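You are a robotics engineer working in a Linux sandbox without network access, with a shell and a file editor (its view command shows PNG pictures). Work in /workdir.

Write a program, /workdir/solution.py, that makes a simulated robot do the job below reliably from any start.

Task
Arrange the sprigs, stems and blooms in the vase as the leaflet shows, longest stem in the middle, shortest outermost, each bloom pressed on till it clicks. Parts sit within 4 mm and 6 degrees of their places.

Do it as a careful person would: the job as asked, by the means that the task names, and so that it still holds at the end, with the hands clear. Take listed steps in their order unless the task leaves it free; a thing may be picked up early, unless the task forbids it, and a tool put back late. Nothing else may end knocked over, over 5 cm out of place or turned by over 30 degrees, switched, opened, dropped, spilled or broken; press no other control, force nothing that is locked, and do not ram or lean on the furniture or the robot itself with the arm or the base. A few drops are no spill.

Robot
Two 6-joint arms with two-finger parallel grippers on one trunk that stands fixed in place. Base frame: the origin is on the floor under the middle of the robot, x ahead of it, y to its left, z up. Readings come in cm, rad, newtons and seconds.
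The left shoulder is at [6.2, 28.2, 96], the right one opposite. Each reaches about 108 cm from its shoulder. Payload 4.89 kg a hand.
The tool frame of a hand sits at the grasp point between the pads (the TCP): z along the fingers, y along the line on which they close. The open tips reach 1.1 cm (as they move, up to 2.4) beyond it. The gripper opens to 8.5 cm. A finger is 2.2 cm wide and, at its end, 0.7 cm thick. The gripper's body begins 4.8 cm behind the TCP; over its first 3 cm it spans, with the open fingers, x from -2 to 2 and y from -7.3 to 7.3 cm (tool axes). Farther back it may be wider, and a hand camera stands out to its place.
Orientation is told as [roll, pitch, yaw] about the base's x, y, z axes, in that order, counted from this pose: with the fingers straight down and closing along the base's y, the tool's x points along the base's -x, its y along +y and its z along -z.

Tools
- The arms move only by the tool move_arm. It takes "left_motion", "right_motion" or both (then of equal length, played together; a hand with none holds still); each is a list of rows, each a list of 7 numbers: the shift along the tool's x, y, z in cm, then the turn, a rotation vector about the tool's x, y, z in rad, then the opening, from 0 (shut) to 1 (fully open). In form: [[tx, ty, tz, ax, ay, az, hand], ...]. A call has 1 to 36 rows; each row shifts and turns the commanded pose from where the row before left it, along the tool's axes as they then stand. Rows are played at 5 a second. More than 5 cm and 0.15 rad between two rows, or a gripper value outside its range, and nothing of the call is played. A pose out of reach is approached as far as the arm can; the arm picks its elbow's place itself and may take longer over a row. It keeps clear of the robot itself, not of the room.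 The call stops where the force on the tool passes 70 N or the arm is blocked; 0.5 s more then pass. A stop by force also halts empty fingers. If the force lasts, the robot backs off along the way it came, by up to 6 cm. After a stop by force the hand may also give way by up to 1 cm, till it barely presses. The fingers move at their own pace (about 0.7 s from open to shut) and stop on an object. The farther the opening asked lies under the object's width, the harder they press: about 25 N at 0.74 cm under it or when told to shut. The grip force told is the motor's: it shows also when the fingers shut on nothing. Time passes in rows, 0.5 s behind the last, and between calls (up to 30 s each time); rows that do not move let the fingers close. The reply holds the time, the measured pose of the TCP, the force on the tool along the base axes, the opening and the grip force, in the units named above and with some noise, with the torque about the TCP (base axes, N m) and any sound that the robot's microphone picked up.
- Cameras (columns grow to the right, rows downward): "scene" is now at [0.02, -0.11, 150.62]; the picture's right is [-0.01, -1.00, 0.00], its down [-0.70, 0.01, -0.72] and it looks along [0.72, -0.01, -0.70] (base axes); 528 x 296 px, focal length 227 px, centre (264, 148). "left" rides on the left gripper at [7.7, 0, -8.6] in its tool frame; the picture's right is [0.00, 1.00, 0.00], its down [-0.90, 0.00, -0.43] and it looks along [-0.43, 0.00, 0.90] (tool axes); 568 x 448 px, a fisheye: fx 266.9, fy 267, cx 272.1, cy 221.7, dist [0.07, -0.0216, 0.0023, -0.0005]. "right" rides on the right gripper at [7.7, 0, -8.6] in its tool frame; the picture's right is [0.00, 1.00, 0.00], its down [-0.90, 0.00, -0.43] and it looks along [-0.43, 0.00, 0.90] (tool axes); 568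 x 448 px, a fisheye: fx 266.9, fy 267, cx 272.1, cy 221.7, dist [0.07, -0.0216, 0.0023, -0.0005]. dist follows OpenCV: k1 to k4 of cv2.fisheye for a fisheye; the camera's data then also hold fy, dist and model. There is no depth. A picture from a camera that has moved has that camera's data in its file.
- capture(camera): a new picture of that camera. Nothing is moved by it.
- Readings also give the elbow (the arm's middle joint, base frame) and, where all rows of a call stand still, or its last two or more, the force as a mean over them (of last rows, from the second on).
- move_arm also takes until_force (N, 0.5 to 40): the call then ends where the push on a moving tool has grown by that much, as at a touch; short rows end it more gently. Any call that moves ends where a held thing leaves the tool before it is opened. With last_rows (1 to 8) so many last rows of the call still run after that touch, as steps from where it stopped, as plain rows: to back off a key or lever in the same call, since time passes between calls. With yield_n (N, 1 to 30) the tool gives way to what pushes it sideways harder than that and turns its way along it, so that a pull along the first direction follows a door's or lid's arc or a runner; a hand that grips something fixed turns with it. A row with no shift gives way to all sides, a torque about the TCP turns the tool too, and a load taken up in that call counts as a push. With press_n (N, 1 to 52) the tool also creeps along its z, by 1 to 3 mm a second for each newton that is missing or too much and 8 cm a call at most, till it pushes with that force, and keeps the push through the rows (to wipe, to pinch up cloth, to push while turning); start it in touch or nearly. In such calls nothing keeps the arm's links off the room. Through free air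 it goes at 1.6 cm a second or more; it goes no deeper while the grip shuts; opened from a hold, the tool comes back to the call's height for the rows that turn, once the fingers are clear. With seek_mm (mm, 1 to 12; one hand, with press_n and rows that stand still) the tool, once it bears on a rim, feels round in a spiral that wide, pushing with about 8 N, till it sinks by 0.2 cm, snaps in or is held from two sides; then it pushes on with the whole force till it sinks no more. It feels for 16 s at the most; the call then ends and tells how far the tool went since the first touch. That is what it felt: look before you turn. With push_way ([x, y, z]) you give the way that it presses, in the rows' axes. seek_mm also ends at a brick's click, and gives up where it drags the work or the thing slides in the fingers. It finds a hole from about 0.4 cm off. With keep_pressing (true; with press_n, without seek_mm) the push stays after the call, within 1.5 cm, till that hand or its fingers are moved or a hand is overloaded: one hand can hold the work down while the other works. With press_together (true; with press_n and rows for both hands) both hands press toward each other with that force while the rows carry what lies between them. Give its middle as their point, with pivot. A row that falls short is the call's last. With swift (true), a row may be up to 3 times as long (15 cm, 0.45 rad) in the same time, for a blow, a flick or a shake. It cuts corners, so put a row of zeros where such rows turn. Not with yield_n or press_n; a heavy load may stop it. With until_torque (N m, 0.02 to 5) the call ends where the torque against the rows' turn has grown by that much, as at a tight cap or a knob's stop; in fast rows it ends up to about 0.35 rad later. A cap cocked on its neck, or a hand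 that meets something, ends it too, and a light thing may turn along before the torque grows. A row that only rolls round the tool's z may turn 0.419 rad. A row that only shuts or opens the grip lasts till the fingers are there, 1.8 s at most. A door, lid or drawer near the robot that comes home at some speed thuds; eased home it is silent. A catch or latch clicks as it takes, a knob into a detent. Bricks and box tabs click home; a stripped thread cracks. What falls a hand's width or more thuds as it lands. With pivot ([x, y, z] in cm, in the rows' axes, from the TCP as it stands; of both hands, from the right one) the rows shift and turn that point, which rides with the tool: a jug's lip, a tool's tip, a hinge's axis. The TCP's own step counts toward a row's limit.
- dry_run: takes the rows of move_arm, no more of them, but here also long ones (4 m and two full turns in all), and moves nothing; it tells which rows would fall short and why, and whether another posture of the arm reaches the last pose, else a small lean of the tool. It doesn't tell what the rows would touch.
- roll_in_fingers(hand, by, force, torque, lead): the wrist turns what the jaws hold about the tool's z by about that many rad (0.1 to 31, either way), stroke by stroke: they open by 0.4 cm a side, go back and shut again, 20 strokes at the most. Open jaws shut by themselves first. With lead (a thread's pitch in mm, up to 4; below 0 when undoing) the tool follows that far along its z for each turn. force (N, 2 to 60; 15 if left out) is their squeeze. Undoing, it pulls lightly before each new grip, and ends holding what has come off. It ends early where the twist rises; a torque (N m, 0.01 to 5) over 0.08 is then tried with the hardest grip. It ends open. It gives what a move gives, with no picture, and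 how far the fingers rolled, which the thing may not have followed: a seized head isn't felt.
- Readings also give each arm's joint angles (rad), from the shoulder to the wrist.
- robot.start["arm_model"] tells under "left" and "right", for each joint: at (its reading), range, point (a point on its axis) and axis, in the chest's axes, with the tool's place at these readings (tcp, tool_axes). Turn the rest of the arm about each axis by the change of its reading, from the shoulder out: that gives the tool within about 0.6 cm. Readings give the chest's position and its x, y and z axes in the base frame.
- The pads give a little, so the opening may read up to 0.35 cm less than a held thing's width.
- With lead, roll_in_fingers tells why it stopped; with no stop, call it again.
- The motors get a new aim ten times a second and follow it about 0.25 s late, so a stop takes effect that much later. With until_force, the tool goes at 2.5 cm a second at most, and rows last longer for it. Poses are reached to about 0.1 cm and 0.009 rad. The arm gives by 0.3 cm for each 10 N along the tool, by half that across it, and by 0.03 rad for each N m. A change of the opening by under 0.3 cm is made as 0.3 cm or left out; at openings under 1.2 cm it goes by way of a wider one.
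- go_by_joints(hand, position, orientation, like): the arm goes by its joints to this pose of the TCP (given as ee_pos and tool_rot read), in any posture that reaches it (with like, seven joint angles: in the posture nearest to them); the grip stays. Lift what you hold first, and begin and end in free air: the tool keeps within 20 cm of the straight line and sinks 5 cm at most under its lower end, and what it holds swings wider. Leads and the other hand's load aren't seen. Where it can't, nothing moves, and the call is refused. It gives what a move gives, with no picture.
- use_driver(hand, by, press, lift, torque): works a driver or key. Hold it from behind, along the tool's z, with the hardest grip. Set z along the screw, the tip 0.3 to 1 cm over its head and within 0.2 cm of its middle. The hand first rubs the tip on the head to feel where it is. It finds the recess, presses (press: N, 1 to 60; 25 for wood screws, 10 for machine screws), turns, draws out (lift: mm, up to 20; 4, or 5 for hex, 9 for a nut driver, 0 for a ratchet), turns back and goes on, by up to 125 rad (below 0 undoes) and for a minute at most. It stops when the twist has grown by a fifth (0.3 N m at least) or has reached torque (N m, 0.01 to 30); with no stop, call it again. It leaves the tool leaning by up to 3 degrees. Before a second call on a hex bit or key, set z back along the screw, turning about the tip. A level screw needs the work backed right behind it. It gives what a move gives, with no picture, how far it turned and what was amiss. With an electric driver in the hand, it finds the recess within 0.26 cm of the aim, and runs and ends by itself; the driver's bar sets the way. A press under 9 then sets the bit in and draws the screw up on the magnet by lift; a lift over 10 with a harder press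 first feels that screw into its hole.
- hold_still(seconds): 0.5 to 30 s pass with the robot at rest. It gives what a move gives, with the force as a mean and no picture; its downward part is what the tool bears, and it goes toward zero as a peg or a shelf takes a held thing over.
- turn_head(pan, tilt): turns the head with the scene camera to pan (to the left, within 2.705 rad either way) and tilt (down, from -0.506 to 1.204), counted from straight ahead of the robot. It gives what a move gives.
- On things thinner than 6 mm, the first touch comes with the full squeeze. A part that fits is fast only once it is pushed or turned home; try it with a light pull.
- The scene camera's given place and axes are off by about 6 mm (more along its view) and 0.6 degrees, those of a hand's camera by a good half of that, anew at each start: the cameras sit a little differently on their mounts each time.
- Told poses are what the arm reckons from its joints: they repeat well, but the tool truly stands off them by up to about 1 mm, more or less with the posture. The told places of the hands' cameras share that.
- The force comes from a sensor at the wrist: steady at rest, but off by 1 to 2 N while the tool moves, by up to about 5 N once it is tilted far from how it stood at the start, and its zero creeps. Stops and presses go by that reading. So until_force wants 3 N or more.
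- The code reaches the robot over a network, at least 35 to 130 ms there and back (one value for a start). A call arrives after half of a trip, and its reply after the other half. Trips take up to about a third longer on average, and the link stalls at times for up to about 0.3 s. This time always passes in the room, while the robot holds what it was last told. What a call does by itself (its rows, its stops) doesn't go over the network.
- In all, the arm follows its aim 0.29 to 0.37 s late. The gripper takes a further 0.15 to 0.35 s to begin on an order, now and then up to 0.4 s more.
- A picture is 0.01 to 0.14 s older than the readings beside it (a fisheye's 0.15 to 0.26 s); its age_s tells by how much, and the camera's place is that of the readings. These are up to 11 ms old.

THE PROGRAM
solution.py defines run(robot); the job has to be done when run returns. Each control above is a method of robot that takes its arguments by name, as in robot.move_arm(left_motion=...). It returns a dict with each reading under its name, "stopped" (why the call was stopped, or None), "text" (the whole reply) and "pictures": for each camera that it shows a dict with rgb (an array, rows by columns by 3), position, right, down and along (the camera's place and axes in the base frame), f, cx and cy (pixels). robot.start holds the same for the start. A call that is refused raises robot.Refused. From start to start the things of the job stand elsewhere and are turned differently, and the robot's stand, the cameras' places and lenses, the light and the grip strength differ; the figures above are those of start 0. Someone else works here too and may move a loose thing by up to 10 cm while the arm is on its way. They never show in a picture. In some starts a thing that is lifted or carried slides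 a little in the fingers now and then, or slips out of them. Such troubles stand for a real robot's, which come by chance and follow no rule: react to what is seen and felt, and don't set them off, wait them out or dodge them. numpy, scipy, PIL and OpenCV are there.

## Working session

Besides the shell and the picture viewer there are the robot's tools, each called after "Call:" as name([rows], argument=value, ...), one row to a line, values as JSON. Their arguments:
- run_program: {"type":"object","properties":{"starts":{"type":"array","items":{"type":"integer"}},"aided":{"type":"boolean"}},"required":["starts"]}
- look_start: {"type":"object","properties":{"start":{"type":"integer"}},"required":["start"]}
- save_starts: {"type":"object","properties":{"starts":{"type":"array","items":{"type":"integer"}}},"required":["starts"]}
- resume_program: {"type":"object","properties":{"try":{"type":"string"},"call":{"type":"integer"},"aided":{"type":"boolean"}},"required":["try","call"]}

Start 0 reads:
time: 0.0
left_ee_pos: [67.15, 29.66, 107.26]
left_tool_rot: [0.0, 0.0, 0.0]
left_wrist_force: [0.0, 0.0, 0.0]
left_moment: [0.0, 0.0, 0.0]
left_finger_gap: 8.52
left_grip_force: 0.0
left_joint angles: [-0.017, 0.288, 0.0, 1.417, 1.707, 1.571, -0.016]
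left_elbow: [18.09, 41.5, 136.7]
right_ee_pos: [55.37, -32.88, 108.47]
right_tool_rot: [0.0, 0.0, 0.0]
right_wrist_force: [0.0, 0.0, 0.0]
right_moment: [0.0, 0.0, 0.0]
right_finger_gap: 8.52
right_grip_force: 0.0
right_joint angles: [-0.087, -0.009, 0.0, 1.728, 1.719, 1.571, -0.087]
right_elbow: [5.71, -41.3, 138.49]
chest position: [-0.0, 0.0, 96.0]
chest axes: [[1.0, 0.0, 0.0], [0.0, 1.0, 0.0], [0.0, 0.0, 1.0]]
head pan, tilt: [-0.012, 0.77]
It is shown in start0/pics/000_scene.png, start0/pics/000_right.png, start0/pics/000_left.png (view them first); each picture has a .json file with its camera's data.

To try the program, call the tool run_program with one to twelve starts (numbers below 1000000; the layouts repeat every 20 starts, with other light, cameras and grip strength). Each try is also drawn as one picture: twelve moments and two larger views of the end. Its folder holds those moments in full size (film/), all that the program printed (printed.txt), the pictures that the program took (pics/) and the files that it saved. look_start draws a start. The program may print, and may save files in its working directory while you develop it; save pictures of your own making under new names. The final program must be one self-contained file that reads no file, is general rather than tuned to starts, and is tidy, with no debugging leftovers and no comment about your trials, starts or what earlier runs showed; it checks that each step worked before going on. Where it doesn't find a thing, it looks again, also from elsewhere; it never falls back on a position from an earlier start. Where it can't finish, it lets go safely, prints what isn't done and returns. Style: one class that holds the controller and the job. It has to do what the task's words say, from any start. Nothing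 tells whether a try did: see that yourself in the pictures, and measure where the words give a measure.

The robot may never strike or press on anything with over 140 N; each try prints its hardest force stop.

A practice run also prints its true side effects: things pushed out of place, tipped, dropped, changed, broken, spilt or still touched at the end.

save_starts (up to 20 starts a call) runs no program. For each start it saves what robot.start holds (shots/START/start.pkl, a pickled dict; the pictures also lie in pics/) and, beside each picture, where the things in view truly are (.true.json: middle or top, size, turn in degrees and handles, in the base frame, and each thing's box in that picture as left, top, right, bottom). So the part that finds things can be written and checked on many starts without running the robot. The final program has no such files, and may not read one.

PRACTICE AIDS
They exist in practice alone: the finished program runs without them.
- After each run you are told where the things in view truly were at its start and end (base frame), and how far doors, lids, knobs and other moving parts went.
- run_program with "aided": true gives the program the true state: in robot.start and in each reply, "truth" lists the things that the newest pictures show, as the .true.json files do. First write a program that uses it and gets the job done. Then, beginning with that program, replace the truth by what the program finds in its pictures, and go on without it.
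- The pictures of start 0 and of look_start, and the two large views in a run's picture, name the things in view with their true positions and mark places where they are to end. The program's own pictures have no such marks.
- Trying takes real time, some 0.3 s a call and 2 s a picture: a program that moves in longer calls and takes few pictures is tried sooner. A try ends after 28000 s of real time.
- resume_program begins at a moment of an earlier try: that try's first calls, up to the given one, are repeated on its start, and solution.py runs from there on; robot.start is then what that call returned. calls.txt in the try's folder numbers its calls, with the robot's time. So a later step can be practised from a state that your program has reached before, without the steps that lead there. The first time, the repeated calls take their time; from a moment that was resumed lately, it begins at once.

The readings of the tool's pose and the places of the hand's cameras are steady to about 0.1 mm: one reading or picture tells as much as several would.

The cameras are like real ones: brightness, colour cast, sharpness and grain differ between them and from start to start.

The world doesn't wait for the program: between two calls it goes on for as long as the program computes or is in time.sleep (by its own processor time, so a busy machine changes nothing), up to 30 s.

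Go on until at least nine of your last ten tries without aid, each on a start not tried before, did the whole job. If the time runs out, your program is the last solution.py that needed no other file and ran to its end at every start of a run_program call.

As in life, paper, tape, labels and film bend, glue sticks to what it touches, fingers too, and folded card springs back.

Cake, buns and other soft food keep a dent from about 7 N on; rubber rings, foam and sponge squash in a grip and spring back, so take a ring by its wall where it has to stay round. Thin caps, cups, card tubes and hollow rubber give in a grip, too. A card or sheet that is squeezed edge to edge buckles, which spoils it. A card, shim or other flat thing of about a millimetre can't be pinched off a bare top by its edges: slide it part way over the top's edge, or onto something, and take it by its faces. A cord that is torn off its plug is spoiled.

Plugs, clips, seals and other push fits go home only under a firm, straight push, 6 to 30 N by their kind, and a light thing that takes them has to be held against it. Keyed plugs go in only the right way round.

```bash
cd /workdir; ls -laR . | head -50; cat start0/pics/*.json; nproc; free -g; python3 -c "import cv2, scipy, numpy, sys; print(cv2.__version__, scipy.__version__, numpy.__version__, sys.version)"; pip list 2>/dev/null
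```

```text
.:
total 16
drwxr-xr-x  4 agent agent 4096 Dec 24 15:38 .
drwxr-xr-x 22 root  root  4096 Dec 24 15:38 ..
drwxr-xr-x  2 agent agent 4096 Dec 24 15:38 pics
drwxr-xr-x  3 agent agent 4096 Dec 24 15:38 start0

./pics:
total 8
drwxr-xr-x 2 agent agent 4096 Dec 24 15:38 .
drwxr-xr-x 4 agent agent 4096 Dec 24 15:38 ..

./start0:
total 12
drwxr-xr-x 3 agent agent 4096 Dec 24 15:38 .
drwxr-xr-x 4 agent agent 4096 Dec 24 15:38 ..
drwxr-xr-x 2 agent agent 4096 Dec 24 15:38 pics

./start0/pics:
total 940
drwxr-xr-x 2 agent agent   4096 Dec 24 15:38 .
drwxr-xr-x 3 agent agent   4096 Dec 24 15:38 ..
-rw-r--r-- 1 agent agent    268 Jan  1  1970 000_left.json
-rw-r--r-- 1 agent agent 371624 Jan  1  1970 000_left.png
-rw-r--r-- 1 agent agent    270 Jan  1  1970 000_right.json
-rw-r--r-- 1 agent agent 323586 Jan  1  1970 000_right.png
-rw-r--r-- 1 agent agent    196 Jan  1  1970 000_scene.json
-rw-r--r-- 1 agent agent 240447 Jan  1  1970 000_scene.png
{"position": [59.5, 29.56, 115.86], "right": [0.0006, 1.0, -0.0016], "down": [0.9024, 0.0002, 0.4308], "along": [0.4308, -0.0016, -0.9024], "f": 266.9, "cx": 272.1, "cy": 221.7, "fy": 267.0, "dist": [0.07, -0.0216, 0.0023, -0.0005], "model": "fisheye", "age_s": 0.213}{"position": [47.71, -32.95, 117.09], "right": [0.0005, 1.0, -0.0008], "down": [0.9027, -0.0001, 0.4302], "along": [0.4302, -0.0009, -0.9027], "f": 266.9, "cx": 272.1, "cy": 221.7, "fy": 267.0, "dist": [0.07, -0.0216, 0.0023, -0.0005], "model": "fisheye", "age_s": 0.21}{"position": [0.02, -0.11, 150.62], "right": [-0.0121, -0.9999, 0.0], "down": [-0.6956, 0.0084, -0.7184], "along": [0.7183, -0.0087, -0.6957], "f": 226.9, "cx": 264.0, "cy": 148.0, "age_s": 0.038}2
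               total        used        free      shared  buff/cache   available
Mem:               3           0           3           0           0           3
Swap:              0           0           0
4.12.0 1.16.1 2.3.5 3.13.15 (main, Aug  5 2026, 12:25:43) [GCC 15.3.0]
```

View /workdir/start0/pics/000_scene.png

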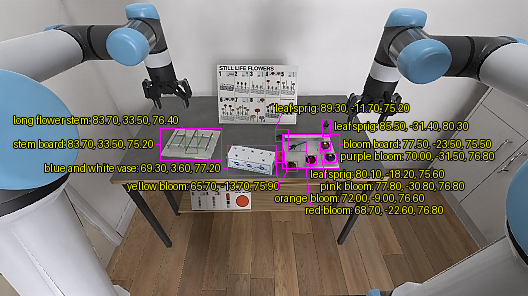

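View /workdir/start0/pics/000_right.png

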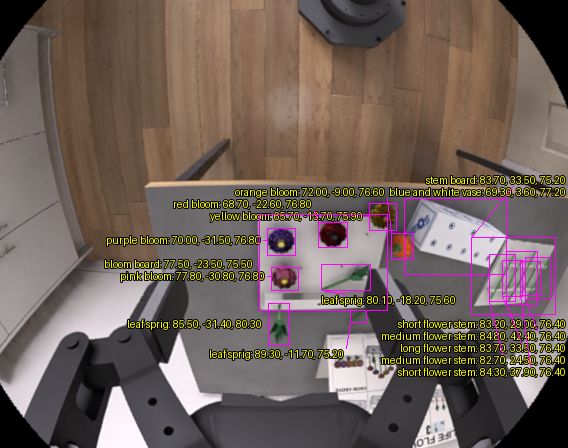

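View /workdir/start0/pics/000_left.png

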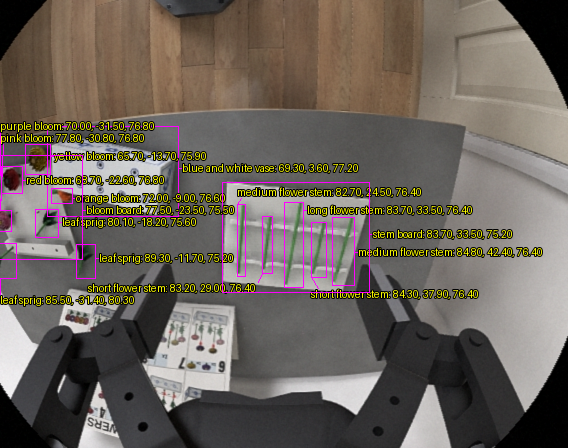

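Call:
save_starts(starts=[0,1,2,3,4,5,6,7,8,9,10,11,12,13,14,15,16,17,18,19])

```text
shots/0: start.pkl, pics/000_scene.true.json, pics/000_right.true.json, pics/000_left.true.json
shots/1: start.pkl, pics/000_scene.true.json, pics/000_right.true.json, pics/000_left.true.json
shots/2: start.pkl, pics/000_scene.true.json, pics/000_right.true.json, pics/000_left.true.json
shots/3: start.pkl, pics/000_scene.true.json, pics/000_right.true.json, pics/000_left.true.json
shots/4: start.pkl, pics/000_scene.true.json, pics/000_right.true.json, pics/000_left.true.json
shots/5: start.pkl, pics/000_scene.true.json, pics/000_right.true.json, pics/000_left.true.json
shots/6: start.pkl, pics/000_scene.true.json, pics/000_right.true.json, pics/000_left.true.json
shots/7: start.pkl, pics/000_scene.true.json, pics/000_right.true.json, pics/000_left.true.json
shots/8: start.pkl, pics/000_scene.true.json, pics/000_right.true.json, pics/000_left.true.json
shots/9: start.pkl, pics/000_scene.true.json, pics/000_right.true.json, pics/000_left.true.json
shots/10: start.pkl, pics/000_scene.true.json, pics/000_right.true.json, pics/000_left.true.json
shots/11: start.pkl, pics/000_scene.true.json, pics/000_right.true.json, pics/000_left.true.json
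shots/12: start.pkl, pics/000_scene.true.json, pics/000_right.true.json, pics/000_left.true.json
shots/13: start.pkl, pics/000_scene.true.json, pics/000_right.true.json, pics/000_left.true.json
shots/14: start.pkl, pics/000_scene.true.json, pics/000_right.true.json, pics/000_left.true.json
shots/15: start.pkl, pics/000_scene.true.json, pics/000_right.true.json, pics/000_left.true.json
shots/16: start.pkl, pics/000_scene.true.json, pics/000_right.true.json, pics/000_left.true.json
shots/17: start.pkl, pics/000_scene.true.json, pics/000_right.true.json, pics/000_left.true.json
shots/18: start.pkl, pics/000_scene.true.json, pics/000_right.true.json, pics/000_left.true.json
shots/19: start.pkl, pics/000_scene.true.json, pics/000_right.true.json, pics/000_left.true.json
```

Call:
look_start(start=1)

```text
time: 0.0
left_ee_pos: [50.04, 25.22, 109.34]
left_tool_rot: [0.0, 0.002, 0.0]
left_wrist_force: [0.0, 0.0, 0.0]
left_moment: [0.0, 0.0, 0.0]
left_finger_gap: 8.52
left_grip_force: 0.1
left_joint angles: [0.075, -0.087, 0.0, 1.78, 1.691, 1.571, 0.075]
left_elbow: [2.3, 41.6, 138.3]
right_ee_pos: [68.71, -24.58, 100.86]
right_tool_rot: [0.0, 0.0, 0.0]
right_wrist_force: [0.0, 0.0, 0.0]
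right_moment: [0.0, 0.0, 0.0]
right_finger_gap: 8.52
right_grip_force: 0.0
right_joint angles: [0.065, 0.382, 0.0, 1.456, 1.838, 1.571, 0.065]
right_elbow: [21.79, -40.3, 135.42]
chest position: [-0.0, -0.01, 96.01]
chest axes: [[1.0, -0.0004, 0.0], [0.0004, 1.0, 0.0], [0.0, 0.0, 1.0]]
head pan, tilt: [0.03, 0.728]
pictures: runs/002_start1/pics/000_scene.png, runs/002_start1/pics/000_right.png, runs/002_start1/pics/000_left.png
```

```bash
cd /workdir; ls shots/0 shots/0/pics; cat shots/0/pics/000_scene.true.json; echo; cat shots/0/pics/000_left.true.json; echo; python3 -c "
import pickle
d=pickle.load(open('shots/0/start.pkl','rb'))
for k,v in d.items():
    if k=='pictures':
        for c,p in v.items(): print(c,{a:(b.shape if a=='rgb' else b) for a,b in p.items()})
    else: print(k,':',v)
"
```

```text
shots/0:
pics
start.pkl

shots/0/pics:
000_left.json
000_left.png
000_left.true.json
000_right.json
000_right.png
000_right.true.json
000_scene.json
000_scene.png
000_scene.true.json
{"time_s": 0.0, "things": [{"name": "blue and white vase", "centre": [69.3, 3.6, 77.2], "size": [20.0, 7.6, 6.5], "yaw": -105.0, "tilt": 0, "foot_top_z": [74.0, 80.5], "box": [227, 145, 276, 175]}, {"name": "short flower stem", "centre": [83.2, 29.0, 76.4], "size": [0.6, 0.5, 11.3], "yaw": -97.0, "tilt": 90, "foot_top_z": [76.1, 76.6]}, {"name": "medium flower stem", "centre": [84.8, 42.4, 76.4], "size": [0.6, 0.5, 14.3], "yaw": -97.0, "tilt": 90, "foot_top_z": [76.1, 76.6]}, {"name": "long flower stem", "centre": [83.7, 33.5, 76.4], "size": [0.6, 0.5, 17.3], "yaw": -97.0, "tilt": 90, "foot_top_z": [76.1, 76.6], "box": [185, 129, 197, 153]}, {"name": "medium flower stem", "centre": [82.7, 24.5, 76.4], "size": [0.6, 0.5, 14.3], "yaw": -97.0, "tilt": 90, "foot_top_z": [76.1, 76.6]}, {"name":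 "short flower stem", "centre": [84.3, 37.9, 76.4], "size": [0.6, 0.5, 11.3], "yaw": -97.0, "tilt": 90, "foot_top_z": [76.1, 76.6]}, {"name": "leaf sprig", "centre": [89.3, -11.7, 75.2], "size": [3.5, 3.7, 10.9], "yaw": 142.0, "tilt": 84, "foot_top_z": [72.9, 77.5], "box": [275, 129, 288, 141]}, {"name": "leaf sprig", "centre": [80.1, -18.2, 75.6], "size": [3.5, 3.7, 10.9], "yaw": -145.0, "tilt": 84, "foot_top_z": [72.5, 78.6], "box": [288, 141, 306, 151]}, {"name": "leaf sprig", "centre": [85.5, -31.4, 80.3], "size": [3.5, 3.7, 10.9], "yaw": -130.0, "tilt": 3, "foot_top_z": [74.8, 85.9], "box": [322, 119, 330, 136]}, {"name": "pink bloom", "centre": [77.8, -30.8, 76.8], "size": [4.9, 4.9, 3.8], "yaw": 124.0, "tilt": 0, "foot_top_z": [74.9, 78.7], "box": [320, 141, 330, 150]}, {"name": "yellow bloom", "centre": [65.7, -13.7, 75.9], "size": [4.9, 4.9, 3.8], "yaw": -6.0, "tilt": 0, "foot_top_z": [74.0, 77.8], "box": [286, 161, 297, 171]}, {"name": "orange bloom", "centre": [72.0, -9.0, 76.6], "size": [4.9, 4.9, 3.8], "yaw": 27.0, "tilt": 120, "foot_top_z": [72.7, 80.6], "box": [275, 151, 284, 162]}, {"name": "purple bloom", "centre": [70.0, -31.5, 76.8], "size": [4.9, 4.9, 3.8], "yaw": -180.0, "tilt": 0, "foot_top_z": [74.9, 78.7], "box": [324, 153, 336, 162]}, {"name": "red bloom", "centre": [68.7, -22.6, 76.8], "size": [4.9, 4.9, 3.8], "yaw": 4.0, "tilt": 0, "foot_top_z": [74.9, 78.7], "box": [305, 155, 316, 164]}, {"name": "stem board", "centre": [83.7, 33.5, 75.2], "size": [24.0, 20.0, 2.5], "yaw": -97.0, "tilt": 0, "foot_top_z": [74.0, 76.5], "box": [160, 128, 221, 160]}, {"name": "bloom board", "centre": [77.5, -23.5, 75.5], "size": [24.0, 22.0, 3.1], "yaw": -90.0, "tilt": 0, "foot_top_z": [74.0, 77.1], "box": [282, 134, 339, 168]}]}
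{"time_s": 0.0, "things": [{"name": "blue and white vase", "centre": [69.3, 3.6, 77.2], "size": [20.0, 7.6, 6.5], "yaw": -105.0, "tilt": 0, "foot_top_z": [74.0, 80.5], "box": [47, 126, 178, 216]}, {"name": "short flower stem", "centre": [83.2, 29.0, 76.4], "size": [0.6, 0.5, 11.3], "yaw": -97.0, "tilt": 90, "foot_top_z": [76.1, 76.6], "box": [262, 216, 272, 273]}, {"name": "medium flower stem", "centre": [84.8, 42.4, 76.4], "size": [0.6, 0.5, 14.3], "yaw": -97.0, "tilt": 90, "foot_top_z": [76.1, 76.6], "box": [332, 217, 354, 285]}, {"name": "long flower stem", "centre": [83.7, 33.5, 76.4], "size": [0.6, 0.5, 17.3], "yaw": -97.0, "tilt": 90, "foot_top_z": [76.1, 76.6], "box": [284, 202, 303, 287]}, {"name": "medium flower stem", "centre": [82.7, 24.5, 76.4], "size": [0.6, 0.5, 14.3], "yaw": -97.0, "tilt": 90, "foot_top_z": [76.1, 76.6], "box": [237, 204, 245, 276]}, {"name": "short flower stem", "centre": [84.3, 37.9, 76.4], "size": [0.6, 0.5, 11.3], "yaw": -97.0, "tilt": 90, "foot_top_z": [76.1, 76.6], "box": [311, 222, 326, 277]}, {"name": "leaf sprig", "centre": [89.3, -11.7, 75.2], "size": [3.5, 3.7, 10.9], "yaw": 142.0, "tilt": 84, "foot_top_z": [72.9, 77.5], "box": [76, 244, 95, 278]}, {"name": "leaf sprig", "centre": [80.1, -18.2, 75.6], "size": [3.5, 3.7, 10.9], "yaw": -145.0, "tilt": 84, "foot_top_z": [72.5, 78.6], "box": [35, 209, 58, 237]}, {"name": "leaf sprig", "centre": [85.5, -31.4, 80.3], "size": [3.5, 3.7, 10.9], "yaw": -130.0, "tilt": 3, "foot_top_z": [74.8, 85.9], "box": [-16, 243, 16, 278]}, {"name": "pink bloom", "centre": [77.8, -30.8, 76.8], "size": [4.9, 4.9, 3.8], "yaw": 124.0, "tilt": 0, "foot_top_z": [74.9, 78.7], "box": [-5, 210, 11, 231]}, {"name": "yellow bloom", "centre": [65.7, -13.7, 75.9], "size": [4.9, 4.9, 3.8], "yaw": -6.0, "tilt": 0,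 "foot_top_z": [74.0, 77.8], "box": [25, 144, 50, 174]}, {"name": "orange bloom", "centre": [72.0, -9.0, 76.6], "size": [4.9, 4.9, 3.8], "yaw": 27.0, "tilt": 120, "foot_top_z": [72.7, 80.6], "box": [51, 188, 72, 203]}, {"name": "purple bloom", "centre": [70.0, -31.5, 76.8], "size": [4.9, 4.9, 3.8], "yaw": -180.0, "tilt": 0, "foot_top_z": [74.9, 78.7], "box": [-18, 175, 1, 200]}, {"name": "red bloom", "centre": [68.7, -22.6, 76.8], "size": [4.9, 4.9, 3.8], "yaw": 4.0, "tilt": 0, "foot_top_z": [74.9, 78.7], "box": [1, 166, 22, 193]}, {"name": "stem board", "centre": [83.7, 33.5, 75.2], "size": [24.0, 20.0, 2.5], "yaw": -97.0, "tilt": 0, "foot_top_z": [74.0, 76.5], "box": [222, 182, 369, 292]}, {"name": "bloom board", "centre": [77.5, -23.5, 75.5], "size": [24.0, 22.0, 3.1], "yaw": -90.0, "tilt": 0, "foot_top_z": [74.0, 77.1], "box": [-15, 155, 82, 259]}]}
stopped : None
text : time: 0.0
left_ee_pos: [67.15, 29.66, 107.26]
left_tool_rot: [0.0, 0.0, 0.0]
left_wrist_force: [0.0, 0.0, 0.0]
left_moment: [0.0, 0.0, 0.0]
left_finger_gap: 8.52
left_grip_force: 0.0
left_joint angles: [-0.017, 0.288, 0.0, 1.417, 1.707, 1.571, -0.016]
left_elbow: [18.09, 41.5, 136.7]
right_ee_pos: [55.37, -32.88, 108.47]
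right_tool_rot: [0.0, 0.0, 0.0]
right_wrist_force: [0.0, 0.0, 0.0]
right_moment: [0.0, 0.0, 0.0]
right_finger_gap: 8.52
right_grip_force: 0.0
right_joint angles: [-0.087, -0.009, 0.0, 1.728, 1.719, 1.571, -0.087]
right_elbow: [5.71, -41.3, 138.49]
chest position: [-0.0, 0.0, 96.0]
chest axes: [[1.0, 0.0, 0.0], [0.0, 1.0, 0.0], [0.0, 0.0, 1.0]]
head pan, tilt: [-0.012, 0.77]
time : 0.0
left_ee_pos : [67.15, 29.66, 107.26]
left_tool_rot : [0.0, 0.0, 0.0]
left_wrist_force : [0.0, 0.0, 0.0]
left_moment : [0.0, 0.0, 0.0]
left_finger_gap : 8.52
left_grip_force : 0.0
left_joint angles : [-0.017, 0.288, 0.0, 1.417, 1.707, 1.571, -0.016]
left_elbow : [18.09, 41.5, 136.7]
right_ee_pos : [55.37, -32.88, 108.47]
right_tool_rot : [0.0, 0.0, 0.0]
right_wrist_force : [0.0, 0.0, 0.0]
right_moment : [0.0, 0.0, 0.0]
right_finger_gap : 8.52
right_grip_force : 0.0
right_joint angles : [-0.087, -0.009, 0.0, 1.728, 1.719, 1.571, -0.087]
right_elbow : [5.71, -41.3, 138.49]
chest position : [-0.0, 0.0, 96.0]
chest axes : [[1.0, 0.0, 0.0], [0.0, 1.0, 0.0], [0.0, 0.0, 1.0]]
head pan, tilt : [-0.012, 0.77]
scene {'position': array([ 2.0000e-02, -1.1000e-01,  1.5062e+02]), 'right': array([-0.0121, -0.9999,  0.    ]), 'down': array([-0.6956,  0.0084, -0.7184]), 'along': array([ 0.7183, -0.0087, -0.6957]), 'f': 226.9, 'cx': 264.0, 'cy': 148.0, 'age_s': 0.038, 'rgb': (296, 528, 3)}
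right {'position': array([ 47.71, -32.95, 117.09]), 'right': array([ 5.e-04,  1.e+00, -8.e-04]), 'down': array([ 9.027e-01, -1.000e-04,  4.302e-01]), 'along': array([ 4.302e-01, -9.000e-04, -9.027e-01]), 'f': 266.9, 'cx': 272.1, 'cy': 221.7, 'fy': 267.0, 'dist': array([ 0.07  , -0.0216,  0.0023, -0.0005]), 'model': 'fisheye', 'age_s': 0.21, 'rgb': (448, 568, 3)}
left {'position': array([ 59.5 ,  29.56, 115.86]), 'right': array([ 6.0e-04,  1.0e+00, -1.6e-03]), 'down': array([9.024e-01, 2.000e-04, 4.308e-01]), 'along': array([ 0.4308, -0.0016, -0.9024]), 'f': 266.9, 'cx': 272.1, 'cy': 221.7, 'fy': 267.0, 'dist': array([ 0.07  , -0.0216,  0.0023, -0.0005]), 'model': 'fisheye', 'age_s': 0.213, 'rgb': (448, 568, 3)}
arm_model : {'left': {'at': [-0.0171, 0.28833, 0.0, 1.41791, 1.70641, 1.57027, -0.01658], 'range': [[-2.96706, 2.96706], [-1.65806, 1.95477], [0.0, 0.0], [0.03491, 2.86234], [-1.15192, 4.76475], [-2.96706, 2.96706], [-3.05433, 3.05433]], 'point': [[6.0, 42.0, 0.0], [6.24, 28.2, 0.0], [6.24, 28.2, 0.0], [18.1, 41.51, 40.75], [56.93, 42.17, 35.45], [57.15, 29.48, 35.45], [67.15, 29.64, 25.45]], 'axis': [[0.0, 0.0, -1.0], [-0.0172, 0.9999, 0.0], [0.0, 0.0, 0.0], [-0.0172, 0.9999, 0.0], [0.0172, -0.9999, 0.0], [0.9999, 0.0172, 0.0001], [-0.0001, 0.0005, 1.0]], 'slides': [False, False, False, False, False, False, False], 'tcp': [67.15, 29.64, 11.25], 'tool_axes': [[-1.0, -0.0006, -0.0001], [-0.0006, 1.0, -0.0005], [0.0001, -0.0005, -1.0]]}, 'right': {'at': [-0.08744, -0.00855, 0.0, 1.7284, 1.71915, 1.5708, -0.08814], 'range': [[-2.96706, 2.96706], [-1.65806, 1.95477], [0.0, 0.0], [0.03491, 2.86234], [-1.15192, 4.76475], [-2.96706, 2.96706], [-3.05433, 3.05433]], 'point': [[6.0, -42.0, 0.0], [7.21, -28.25, 0.0], [7.21, -28.25, 0.0], [5.7, -41.27, 42.5], [44.32, -44.66,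 36.68], [45.43, -32.01, 36.68], [55.38, -32.88, 26.67]], 'axis': [[0.0, 0.0, 1.0], [0.0874, 0.9962, 0.0], [0.0, 0.0, 0.0], [0.0874, 0.9962, 0.0], [-0.0874, -0.9962, 0.0], [-0.9962, 0.0874, 0.0006], [-0.0006, 0.0001, -1.0]], 'slides': [False, False, False, False, False, False, False], 'tcp': [55.38, -32.88, 12.47], 'tool_axes': [[-1.0, -0.0006, 0.0006], [-0.0006, 1.0, 0.0001], [-0.0006, 0.0001, -1.0]]}}
```

View /workdir/runs/002_start1/pics/000_scene.png

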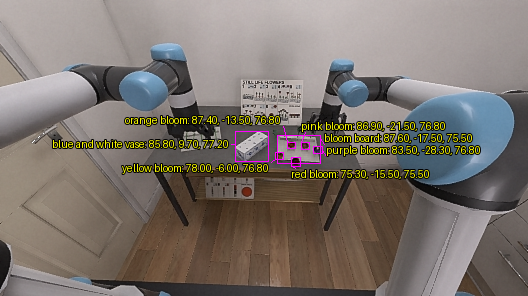

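```bash
cd /workdir; mkdir -p dev; cat > dev/lst.py <<'E'
import json,sys
for s in range(20):
    T={}
    for c in ['scene','left','right']:
        for t in json.load(open(f'shots/{s}/pics/000_{c}.true.json'))['things']:
            T[(t['name'],tuple(t['centre']))]=t
    print('---',s)
    for k,t in sorted(T.items()):
        if 'stem' in k[0] and 'board' not in k[0] and t['tilt']==90 and len(sys.argv)<2: 
            print('   st',t['name'][:3],t['centre'],t['yaw'],end='');continue
        print('\n',t['name'],t['centre'],t['size'] if 'board' in k[0] or 'vase' in k[0] else '',t['yaw'],t['tilt'],end='')
    print()
E
python3 dev/lst.py | head -400
```

```text
--- 0

 bloom board [77.5, -23.5, 75.5] [24.0, 22.0, 3.1] -90.0 0
 blue and white vase [69.3, 3.6, 77.2] [20.0, 7.6, 6.5] -105.0 0
 leaf sprig [80.1, -18.2, 75.6]  -145.0 84
 leaf sprig [85.5, -31.4, 80.3]  -130.0 3
 leaf sprig [89.3, -11.7, 75.2]  142.0 84   st lon [83.7, 33.5, 76.4] -97.0   st med [82.7, 24.5, 76.4] -97.0   st med [84.8, 42.4, 76.4] -97.0
 orange bloom [72.0, -9.0, 76.6]  27.0 120
 pink bloom [77.8, -30.8, 76.8]  124.0 0
 purple bloom [70.0, -31.5, 76.8]  -180.0 0
 red bloom [68.7, -22.6, 76.8]  4.0 0   st sho [83.2, 29.0, 76.4] -97.0   st sho [84.3, 37.9, 76.4] -97.0
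 stem board [83.7, 33.5, 75.2] [24.0, 20.0, 2.5] -97.0 0
 yellow bloom [65.7, -13.7, 75.9]  -6.0 0
--- 1

 bloom board [87.6, -17.5, 75.5] [24.0, 22.0, 3.1] -94.0 0
 blue and white vase [85.8, 9.7, 77.2] [20.0, 7.6, 6.5] -39.0 0
 leaf sprig [95.1, -25.9, 80.3]  -134.0 3
 leaf sprig [95.2, -18.1, 80.4]  -159.0 4
 leaf sprig [99.1, -4.6, 75.2]  7.0 84   st lon [94.9, 42.7, 76.4] -74.0   st med [92.5, 51.3, 76.4] -74.0   st med [97.4, 34.0, 76.4] -74.0
 orange bloom [87.4, -13.5, 76.8]  176.0 0
 pink bloom [86.9, -21.5, 76.8]  176.0 0
 purple bloom [83.5, -28.3, 76.8]  -172.0 0
 red bloom [75.3, -15.5, 75.5]  73.0 51   st sho [93.7, 47.0, 76.4] -74.0   st sho [96.2, 38.3, 76.4] -74.0
 yellow bloom [78.0, -6.0, 76.8]  -148.0 0
--- 2

 bloom board [81.5, -18.0, 75.5] [24.0, 22.0, 3.1] -91.0 0
 blue and white vase [81.2, 8.7, 77.2] [20.0, 7.6, 6.5] 54.0 0
 leaf sprig [88.0, -26.2, 77.2]  110.0 104
 leaf sprig [89.1, -18.2, 80.4]  -156.0 3
 leaf sprig [96.5, 5.8, 75.2]  128.0 84   st lon [87.1, 40.6, 76.4] -101.0   st med [85.5, 31.7, 76.4] -101.0   st med [88.8, 49.4, 76.4] -101.0
 orange bloom [81.1, -14.0, 76.8]  179.0 0
 pink bloom [80.9, -22.0, 76.8]  179.0 0
 purple bloom [72.7, -23.8, 76.8]  66.0 0
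 red bloom [81.7, -6.6, 76.8]  166.0 0   st sho [86.3, 36.2, 76.4] -101.0   st sho [88.0, 45.0, 76.4] -101.0
 stem board [87.1, 40.6, 75.2] [24.0, 20.0, 2.5] -101.0 0
 yellow bloom [72.9, -12.3, 76.8]  23.0 0
--- 3

 bloom board [82.5, -18.5, 75.5] [24.0, 22.0, 3.1] -90.0 0
 blue and white vase [85.3, 10.5, 77.2] [20.0, 7.6, 6.5] 39.0 0
 leaf sprig [88.5, -14.3, 77.7]  -77.0 101
 leaf sprig [90.5, -26.4, 80.3]  -130.0 3
 leaf sprig [94.9, -10.8, 75.2]  -79.0 84   st lon [91.0, 37.0, 76.4] -89.0   st med [90.9, 46.0, 76.4] -89.0   st med [91.1, 28.0, 76.4] -89.0
 orange bloom [82.0, -14.5, 76.8]  -180.0 0
 pink bloom [83.6, -26.1, 76.8]  -84.0 0
 purple bloom [72.7, -29.4, 76.8]  -137.0 0
 red bloom [72.6, -17.9, 76.8]  -146.0 0   st sho [91.0, 32.5, 76.4] -89.0   st sho [91.0, 41.5, 76.4] -89.0
 yellow bloom [73.9, -7.8, 76.8]  -142.0 0
--- 4

 bloom board [82.5, -18.5, 75.5] [24.0, 22.0, 3.1] -90.0 0
 blue and white vase [79.0, 0.3, 77.2] [20.0, 7.6, 6.5] 7.0 0
 leaf sprig [90.1, -18.6, 80.4]  -155.0 4
 leaf sprig [90.5, -26.4, 80.3]  -130.0 3
 leaf sprig [94.2, 0.1, 75.2]  80.0 84   st lon [88.9, 43.0, 76.4] -92.0   st med [88.5, 34.0, 76.4] -92.0   st med [89.3, 52.0, 76.4] -92.0
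 orange bloom [82.8, -11.4, 76.8]  -106.0 0
 pink bloom [82.0, -22.5, 76.8]  180.0 0
 purple bloom [72.3, -31.9, 75.9]  -112.0 0
 red bloom [72.7, -19.8, 76.8]  69.0 0   st sho [88.7, 38.5, 76.4] -92.0   st sho [89.1, 47.5, 76.4] -92.0
 yellow bloom [75.0, -10.5, 76.8]  180.0 0
--- 5

 bloom board [77.5, -23.5, 75.5] [24.0, 22.0, 3.1] -90.0 0
 blue and white vase [74.3, 1.0, 77.2] [20.0, 7.6, 6.5] -165.0 0
 leaf sprig [78.0, -25.5, 75.6]  72.0 84
 leaf sprig [85.5, -31.4, 80.3]  -130.0 3
 leaf sprig [90.5, -12.7, 75.2]  94.0 84   st lon [84.7, 33.6, 76.4] -102.0   st med [82.9, 24.8, 76.4] -102.0   st med [86.5, 42.4, 76.4] -102.0
 orange bloom [76.3, -12.9, 76.4]  30.0 51
 pink bloom [77.0, -27.5, 76.8]  180.0 0
 purple bloom [68.5, -36.1, 75.9]  126.0 0
 red bloom [68.3, -23.0, 76.4]  173.0 51   st sho [83.8, 29.2, 76.4] -102.0   st sho [85.6, 38.0, 76.4] -102.0
 yellow bloom [65.3, -14.7, 75.6]  -143.0 50
--- 6

 bloom board [77.5, -23.5, 75.5] [24.0, 22.0, 3.1] -90.0 0
 blue and white vase [81.2, 3.2, 77.2] [20.0, 7.6, 6.5] 9.0 0
 leaf sprig [85.1, -23.6, 80.4]  -155.0 4
 leaf sprig [85.5, -31.4, 80.3]  -130.0 3
 leaf sprig [85.8, -11.9, 75.8]  -25.0 77   st lon [82.7, 38.2, 76.4] -81.0   st med [81.3, 47.1, 76.4] -81.0   st med [84.1, 29.3, 76.4] -81.0
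 orange bloom [77.0, -19.5, 76.8]  180.0 0
 pink bloom [77.0, -27.5, 76.8]  180.0 0
 purple bloom [67.8, -36.9, 75.9]  -19.0 0
 red bloom [77.8, -11.0, 75.9]  -120.0 0   st sho [82.0, 42.6, 76.4] -81.0   st sho [83.4, 33.7, 76.4] -81.0
 yellow bloom [69.8, -19.6, 76.8]  -1.0 0
--- 7

 bloom board [78.5, -24.0, 75.5] [24.0, 22.0, 3.1] -87.0 0
 blue and white vase [78.7, 7.2, 77.2] [20.0, 7.6, 6.5] 137.0 0
 leaf sprig [79.1, -9.1, 75.6]  132.0 89
 leaf sprig [86.1, -23.6, 80.4]  -152.0 4
 leaf sprig [86.9, -31.4, 80.3]  -127.0 3   st lon [82.9, 40.0, 76.4] -106.0   st med [80.4, 31.3, 76.4] -106.0   st med [85.4, 48.6, 76.4] -106.0
 orange bloom [77.8, -20.0, 76.8]  -177.0 0
 pink bloom [78.2, -28.0, 76.8]  -177.0 0
 purple bloom [70.3, -33.6, 76.8]  -81.0 0
 red bloom [67.9, -23.7, 76.8]  -2.0 0   st sho [81.7, 35.6, 76.4] -106.0   st sho [84.2, 44.3, 76.4] -106.0
 yellow bloom [67.6, -15.5, 76.8]  142.0 0
--- 8

 blue and white vase [82.4, 11.3, 77.2] [20.0, 7.6, 6.5] -8.0 0
 leaf sprig [90.2, -18.0, 80.4]  -152.0 4
 leaf sprig [91.1, -25.8, 80.3]  -127.0 3
 leaf sprig [92.8, -2.9, 75.2]  110.0 84   st lon [89.6, 35.3, 76.4] -82.0   st med [88.3, 44.2, 76.4] -82.0   st med [90.9, 26.3, 76.4] -82.0
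 orange bloom [71.6, -28.9, 75.9]  31.0 0
 pink bloom [82.4, -22.4, 76.8]  -177.0 0
 purple bloom [82.6, -30.0, 76.8]  -48.0 0
 red bloom [75.2, -18.8, 76.8]  -177.0 0   st sho [88.9, 39.7, 76.4] -82.0   st sho [90.2, 30.8, 76.4] -82.0
 stem board [89.6, 35.3, 75.2] [24.0, 20.0, 2.5] -82.0 0
 yellow bloom [79.6, -5.5, 75.9]  79.0 0
--- 9

 bloom board [75.2, -24.5, 75.5] [24.0, 22.0, 3.1] -86.0 0
 blue and white vase [77.6, 4.1, 77.2] [20.0, 7.6, 6.5] -105.0 0
 leaf sprig [79.1, -12.5, 75.6]  94.0 89
 leaf sprig [82.8, -24.1, 80.4]  -151.0 4
 leaf sprig [83.7, -31.8, 80.3]  -126.0 3   st lon [77.2, 34.1, 76.4] -80.0   st med [75.6, 43.0, 76.4] -80.0   st med [78.8, 25.2, 76.4] -80.0
 orange bloom [74.5, -20.6, 76.8]  -176.0 0
 pink bloom [75.0, -28.5, 76.8]  -176.0 0
 purple bloom [68.7, -35.9, 76.8]  -127.0 0
 red bloom [65.3, -26.8, 76.8]  86.0 0   st sho [76.4, 38.5, 76.4] -80.0   st sho [78.0, 29.7, 76.4] -80.0
 yellow bloom [69.5, -13.6, 76.8]  -170.0 0
--- 10

 bloom board [76.5, -13.9, 75.5] [24.0, 22.0, 3.1] -91.0 0
 blue and white vase [72.3, 13.9, 77.2] [20.0, 7.6, 6.5] -154.0 0
 leaf sprig [78.1, -7.8, 75.6]  -130.0 84
 leaf sprig [84.3, -22.0, 80.3]  -131.0 3
 leaf sprig [89.4, 8.7, 75.2]  80.0 84   st lon [78.9, 47.7, 76.4] -99.0   st med [77.5, 38.8, 76.4] -99.0   st med [80.3, 56.6, 76.4] -99.0
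 orange bloom [77.5, 0.8, 75.5]  -23.0 51
 pink bloom [76.7, -20.4, 76.8]  -173.0 0
 purple bloom [67.3, -25.6, 76.8]  -8.0 0
 red bloom [66.3, -15.0, 76.8]  -78.0 0   st sho [78.2, 43.2, 76.4] -99.0   st sho [79.6, 52.1, 76.4] -99.0
 stem board [78.9, 47.7, 75.2] [24.0, 20.0, 2.5] -99.0 0
 yellow bloom [68.8, -7.5, 76.8]  92.0 0
--- 11

 bloom board [82.5, -18.5, 75.5] [24.0, 22.0, 3.1] -90.0 0
 blue and white vase [77.1, 12.2, 77.2] [20.0, 7.6, 6.5] 62.0 0
 leaf sprig [90.1, -18.6, 80.4]  -155.0 4
 leaf sprig [91.3, -25.9, 80.3]  -9.0 0
 leaf sprig [93.7, -3.1, 75.2]  13.0 84   st lon [90.7, 40.6, 76.4] -117.0   st med [86.7, 32.6, 76.4] -117.0   st med [94.7, 48.7, 76.4] -117.0
 orange bloom [82.0, -14.5, 76.8]  180.0 0
 pink bloom [83.5, -26.0, 76.8]  -129.0 0
 purple bloom [74.6, -29.9, 76.8]  99.0 0
 red bloom [71.6, -19.2, 76.8]  157.0 0   st sho [88.7, 36.6, 76.4] -117.0   st sho [92.7, 44.7, 76.4] -117.0
 stem board [90.7, 40.6, 75.2] [24.0, 20.0, 2.5] -117.0 0
 yellow bloom [75.6, -6.8, 76.8]  -156.0 0
--- 12

 bloom board [77.5, -23.5, 75.5] [24.0, 22.0, 3.1] -90.0 0
 blue and white vase [77.3, 4.3, 77.2] [20.0, 7.6, 6.5] -108.0 0
 leaf sprig [85.1, -23.6, 80.4]  -155.0 4
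 leaf sprig [85.5, -31.4, 80.3]  -130.0 3
 leaf sprig [92.3, -0.2, 75.2]  -21.0 84   st lon [82.8, 38.9, 76.4] -95.0   st med [81.9, 30.0, 76.4] -95.0   st med [83.6, 47.9, 76.4] -95.0
 orange bloom [77.0, -19.5, 76.8]  -180.0 0
 pink bloom [77.0, -27.5, 76.8]  -180.0 0
 purple bloom [73.5, -34.2, 76.8]  -176.0 0
 red bloom [64.2, -22.9, 75.5]  12.0 51   st sho [82.3, 34.5, 76.4] -95.0   st sho [83.2, 43.4, 76.4] -95.0
 stem board [82.8, 38.9, 75.2] [24.0, 20.0, 2.5] -95.0 0
 yellow bloom [66.8, -11.9, 76.8]  -164.0 0
--- 13

 bloom board [77.7, -24.1, 75.5] [24.0, 22.0, 3.1] -89.0 0
 blue and white vase [72.8, 5.2, 77.2] [20.0, 7.6, 6.5] 171.0 0
 leaf sprig [85.2, -24.0, 80.4]  -154.0 4
 leaf sprig [85.8, -31.8, 80.3]  -129.0 3
 leaf sprig [94.3, -9.0, 75.2]  139.0 84   st lon [78.9, 35.9, 76.4] -93.0   st med [78.4, 27.0, 76.4] -93.0   st med [79.4, 44.9, 76.4] -93.0
 orange bloom [70.4, -14.0, 76.8]  -108.0 0
 pink bloom [77.2, -28.1, 76.8]  -179.0 0
 purple bloom [67.3, -37.9, 75.5]  -113.0 51
 red bloom [67.2, -29.2, 76.8]  -2.0 0   st sho [78.7, 31.4, 76.4] -93.0   st sho [79.1, 40.4, 76.4] -93.0
 yellow bloom [77.9, -10.9, 75.9]  -177.0 0
--- 14

 bloom board [83.5, -19.3, 75.5] [24.0, 22.0, 3.1] -90.0 0
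 blue and white vase [78.5, 12.7, 77.2] [20.0, 7.6, 6.5] -152.0 0
 leaf sprig [91.1, -19.4, 80.4]  -155.0 4
 leaf sprig [91.5, -27.2, 80.3]  -130.0 3
 leaf sprig [99.1, -9.3, 75.2]  -46.0 84   st lon [90.6, 40.5, 76.4] -99.0   st med [89.3, 31.6, 76.4] -99.0   st med [92.0, 49.4, 76.4] -99.0
 orange bloom [83.0, -15.3, 76.8]  -180.0 0
 pink bloom [83.1, -23.3, 76.8]  -180.0 0
 purple bloom [81.8, -7.8, 76.8]  -79.0 0
 red bloom [73.5, -19.6, 76.8]  160.0 0   st sho [89.9, 36.1, 76.4] -99.0   st sho [91.3, 45.0, 76.4] -99.0
 stem board [90.6, 40.5, 75.2] [24.0, 20.0, 2.5] -99.0 0
 yellow bloom [74.8, -5.9, 75.5]  175.0 50
--- 15

 blue and white vase [84.1, 7.0, 77.2] [20.0, 7.6, 6.5] 71.0 0
 leaf sprig [95.1, -18.0, 80.4]  -152.0 4
 leaf sprig [95.9, -25.8, 80.3]  -127.0 3   st lon [93.9, 37.2, 76.4] -63.0   st med [89.8, 45.2, 76.4] -63.0   st med [98.0, 29.2, 76.4] -63.0
 orange bloom [87.0, -11.1, 76.8]  -83.0 0
 pink bloom [87.2, -22.4, 76.8]  -177.0 0
 purple bloom [76.2, -27.3, 75.9]  -140.0 0
 red bloom [80.0, -18.7, 76.8]  -177.0 0   st sho [91.9, 41.2, 76.4] -63.0   st sho [96.0, 33.2, 76.4] -63.0
 stem board [93.9, 37.2, 75.2] [24.0, 20.0, 2.5] -63.0 0
 yellow bloom [74.7, -8.8, 75.5]  71.0 51
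--- 16

 bloom board [82.5, -18.5, 75.5] [24.0, 22.0, 3.1] -90.0 0
 blue and white vase [83.3, 8.8, 77.2] [20.0, 7.6, 6.5] 75.0 0
 leaf sprig [87.8, -7.7, 75.8]  -123.0 78
 leaf sprig [90.5, -26.5, 80.3]  -130.0 4
 leaf sprig [98.9, -24.2, 74.7]  -146.0 84   st lon [81.2, 40.3, 76.4] -105.0   st med [78.9, 31.6, 76.4] -105.0   st med [83.5, 49.0, 76.4] -105.0
 orange bloom [82.0, -14.5, 76.8]  180.0 0
 pink bloom [82.0, -22.5, 76.8]  180.0 0
 purple bloom [73.5, -23.3, 76.8]  25.0 0
 red bloom [82.9, -29.6, 76.8]  -97.0 0   st sho [80.1, 36.0, 76.4] -105.0   st sho [82.3, 44.7, 76.4] -105.0
 stem board [81.2, 40.3, 75.2] [24.0, 20.0, 2.5] -105.0 0
 yellow bloom [70.1, -6.6, 75.5]  -56.0 51
--- 17

 blue and white vase [83.2, 11.5, 77.2] [20.0, 7.6, 6.5] -41.0 0
 leaf sprig [91.0, -12.8, 75.6]  3.0 84
 leaf sprig [95.6, -26.4, 80.3]  -130.0 3
 leaf sprig [103.6, 7.3, 75.2]  117.0 84   st lon [94.4, 40.0, 76.4] -87.0   st med [93.9, 49.0, 76.4] -87.0   st med [95.0, 31.0, 76.4] -87.0
 orange bloom [87.1, -14.5, 76.8]  -179.0 0
 pink bloom [86.9, -24.8, 76.8]  98.0 0
 purple bloom [75.3, -26.9, 75.9]  45.0 0
 red bloom [76.9, -18.2, 76.8]  120.0 0   st sho [94.2, 44.5, 76.4] -87.0   st sho [94.7, 35.5, 76.4] -87.0
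 yellow bloom [80.1, -10.5, 76.8]  180.0 0
--- 18

 bloom board [82.5, -18.5, 75.5] [24.0, 22.0, 3.1] -90.0 0
 blue and white vase [84.1, 12.2, 77.2] [20.0, 7.6, 6.5] -86.0 0
 leaf sprig [90.1, -18.6, 80.4]  -155.0 4
 leaf sprig [90.5, -26.4, 80.3]  -130.0 3
 leaf sprig [97.8, 4.4, 75.2]  84.0 84   st lon [90.9, 37.0, 76.4] -92.0   st med [90.6, 28.0, 76.4] -92.0   st med [91.3, 46.0, 76.4] -92.0
 orange bloom [81.7, -5.4, 75.9]  162.0 0
 pink bloom [83.2, -25.0, 76.8]  110.0 0
 purple bloom [71.0, -28.9, 75.9]  -46.0 0
 red bloom [82.5, -16.9, 76.8]  43.0 0   st sho [90.7, 32.5, 76.4] -92.0   st sho [91.1, 41.5, 76.4] -92.0
 yellow bloom [73.9, -9.1, 76.8]  58.0 0
--- 19

 bloom board [77.5, -13.5, 75.5] [24.0, 22.0, 3.1] -90.0 0
 blue and white vase [80.2, 10.8, 77.2] [20.0, 7.6, 6.5] 147.0 0
 leaf sprig [78.5, -1.5, 75.6]  78.0 89
 leaf sprig [85.1, -13.6, 80.4]  -155.0 4
 leaf sprig [85.5, -21.4, 80.3]  -130.0 3   st lon [82.3, 49.9, 76.4] -91.0   st med [82.1, 41.0, 76.4] -91.0   st med [82.5, 58.9, 76.4] -91.0
 orange bloom [76.6, -24.6, 76.8]  -29.0 0
 pink bloom [77.0, -17.5, 76.8]  180.0 0
 purple bloom [68.3, -25.2, 76.8]  -150.0 0
 red bloom [70.0, -13.5, 76.8]  180.0 0   st sho [82.2, 45.4, 76.4] -91.0   st sho [82.4, 54.4, 76.4] -91.0
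 stem board [82.3, 49.9, 75.2] [24.0, 20.0, 2.5] -91.0 0
 yellow bloom [67.4, -4.0, 76.8]  115.0 0
```

```bash
cd /workdir; python3 -c "
import pickle,cv2,numpy as np
ims=[]
for s in range(20):
    d=pickle.load(open(f'shots/{s}/start.pkl','rb'))
    im=d['pictures']['scene']['rgb'][50:230,110:420]
    im=cv2.resize(im,None,fx=1.6,fy=1.6,interpolation=cv2.INTER_CUBIC)
    cv2.putText(im,str(s),(5,20),0,0.7,(255,0,0),2)
    ims.append(im)
    print(s,d['left_ee_pos'],d['right_ee_pos'],d['head pan, tilt'],d['pictures']['scene']['position'],d['pictures']['scene']['f'],d['pictures']['left']['f'],d['pictures']['left']['cx'],d['pictures']['left']['rgb'].shape,d['chest position'])
G=np.vstack([np.hstack(ims[i*4:i*4+4]) for i in range(5)])
cv2.imwrite('dev/sheet.png',G[...,::-1])
"
```

```text
0 [67.15, 29.66, 107.26] [55.37, -32.88, 108.47] [-0.012, 0.77] [ 2.0000e-02 -1.1000e-01  1.5062e+02] 226.9 266.9 272.1 (448, 568, 3) [-0.0, 0.0, 96.0]
1 [50.04, 25.22, 109.34] [68.71, -24.58, 100.86] [0.03, 0.728] [  0.21   0.26 150.99] 192.3 266.9 272.1 (448, 568, 3) [-0.0, -0.01, 96.01]
2 [64.7, 25.83, 101.86] [62.71, -26.7, 107.97] [0.304, 0.649] [1.300e-01 2.740e+00 1.517e+02] 204.4 266.9 272.1 (448, 568, 3) [-0.02, 0.0, 96.01]
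3 [61.34, 26.75, 108.32] [53.59, -27.13, 102.22] [0.061, 0.724] [  0.21   0.55 151.02] 244.8 266.9 272.1 (448, 568, 3) [-0.02, -0.01, 96.0]
4 [57.36, 18.14, 102.17] [59.41, -24.41, 108.52] [0.12, 0.777] [-7.0000e-02  1.0400e+00  1.5056e+02] 181.6 266.9 272.1 (448, 568, 3) [-0.0, -0.01, 96.01]
5 [54.69, 12.04, 107.36] [56.81, -28.7, 100.51] [0.091, 0.81] [ -0.21   0.77 150.29] 201.8 266.9 272.1 (448, 568, 3) [-0.01, -0.01, 96.02]
6 [53.03, 18.28, 104.79] [53.88, -24.85, 104.87] [0.012, 0.757] [8.0000e-02 1.1000e-01 1.5073e+02] 197.3 266.9 272.1 (448, 568, 3) [0.0, -0.01, 96.0]
7 [53.49, 16.82, 102.18] [63.36, -31.71, 111.36] [0.012, 0.75] [1.2000e-01 1.0000e-01 1.5079e+02] 228.9 266.9 272.1 (448, 568, 3) [-0.0, -0.0, 96.0]
8 [58.44, 27.63, 100.8] [50.53, -24.25, 107.94] [0.058, 0.75] [1.100e-01 5.000e-01 1.508e+02] 221.4 266.9 272.1 (448, 568, 3) [0.01, -0.0, 96.01]
9 [54.28, 13.82, 109.97] [67.75, -32.05, 104.35] [0.068, 0.808] [ -0.19   0.57 150.3 ] 208.2 266.9 272.1 (448, 568, 3) [0.0, -0.02, 95.99]
10 [59.22, 25.67, 108.42] [56.64, -23.55, 105.06] [0.187, 0.812] [ -0.34   1.57 150.27] 197.0 266.9 272.1 (448, 568, 3) [0.0, 0.01, 96.01]
11 [66.68, 32.56, 110.04] [59.94, -19.05, 106.53] [0.054, 0.745] [1.3000e-01 4.7000e-01 1.5083e+02] 209.2 266.9 272.1 (448, 568, 3) [-0.02, -0.0, 95.98]
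12 [56.34, 26.3, 104.82] [58.22, -33.2, 103.62] [-0.012, 0.757] [ 8.0000e-02 -1.0000e-01  1.5073e+02] 221.3 266.9 272.1 (448, 568, 3) [0.0, -0.01, 95.99]
13 [52.01, 20.76, 108.5] [62.33, -25.14, 110.72] [-0.049, 0.768] [ 2.0000e-02 -4.3000e-01  1.5063e+02] 196.4 266.9 272.1 (448, 568, 3) [-0.01, 0.02, 96.01]
14 [61.64, 35.6, 100.7] [65.19, -18.87, 103.41] [0.019, 0.726] [  0.22   0.16 151.01] 178.0 266.9 272.1 (448, 568, 3) [0.01, -0.01, 96.0]
15 [67.8, 38.21, 104.78] [50.15, -25.0, 111.24] [0.34, 0.84] [ -0.81   2.77 150.03] 193.9 266.9 272.1 (448, 568, 3) [0.01, 0.0, 96.01]
16 [63.58, 32.56, 103.84] [70.31, -30.17, 101.99] [0.065, 0.738] [1.500e-01 5.700e-01 1.509e+02] 195.4 266.9 272.1 (448, 568, 3) [-0.0, -0.0, 96.0]
17 [39.01, 62.71, 105.61] [51.58, -21.87, 110.73] [0.066, 0.717] [  0.24   0.59 151.08] 235.2 266.9 272.1 (448, 568, 3) [0.01, 0.01, 96.01]
18 [37.91, 62.52, 100.71] [66.85, -25.49, 102.07] [-0.017, 0.724] [  0.23  -0.16 151.02] 177.1 266.9 272.1 (448, 568, 3) [0.01, 0.0, 96.01]
19 [59.15, 31.94, 105.7] [52.58, -19.41, 109.52] [0.086, 0.752] [8.0000e-02 7.4000e-01 1.5078e+02] 212.9 266.9 272.1 (448, 568, 3) [-0.01, 0.0, 95.99]
```

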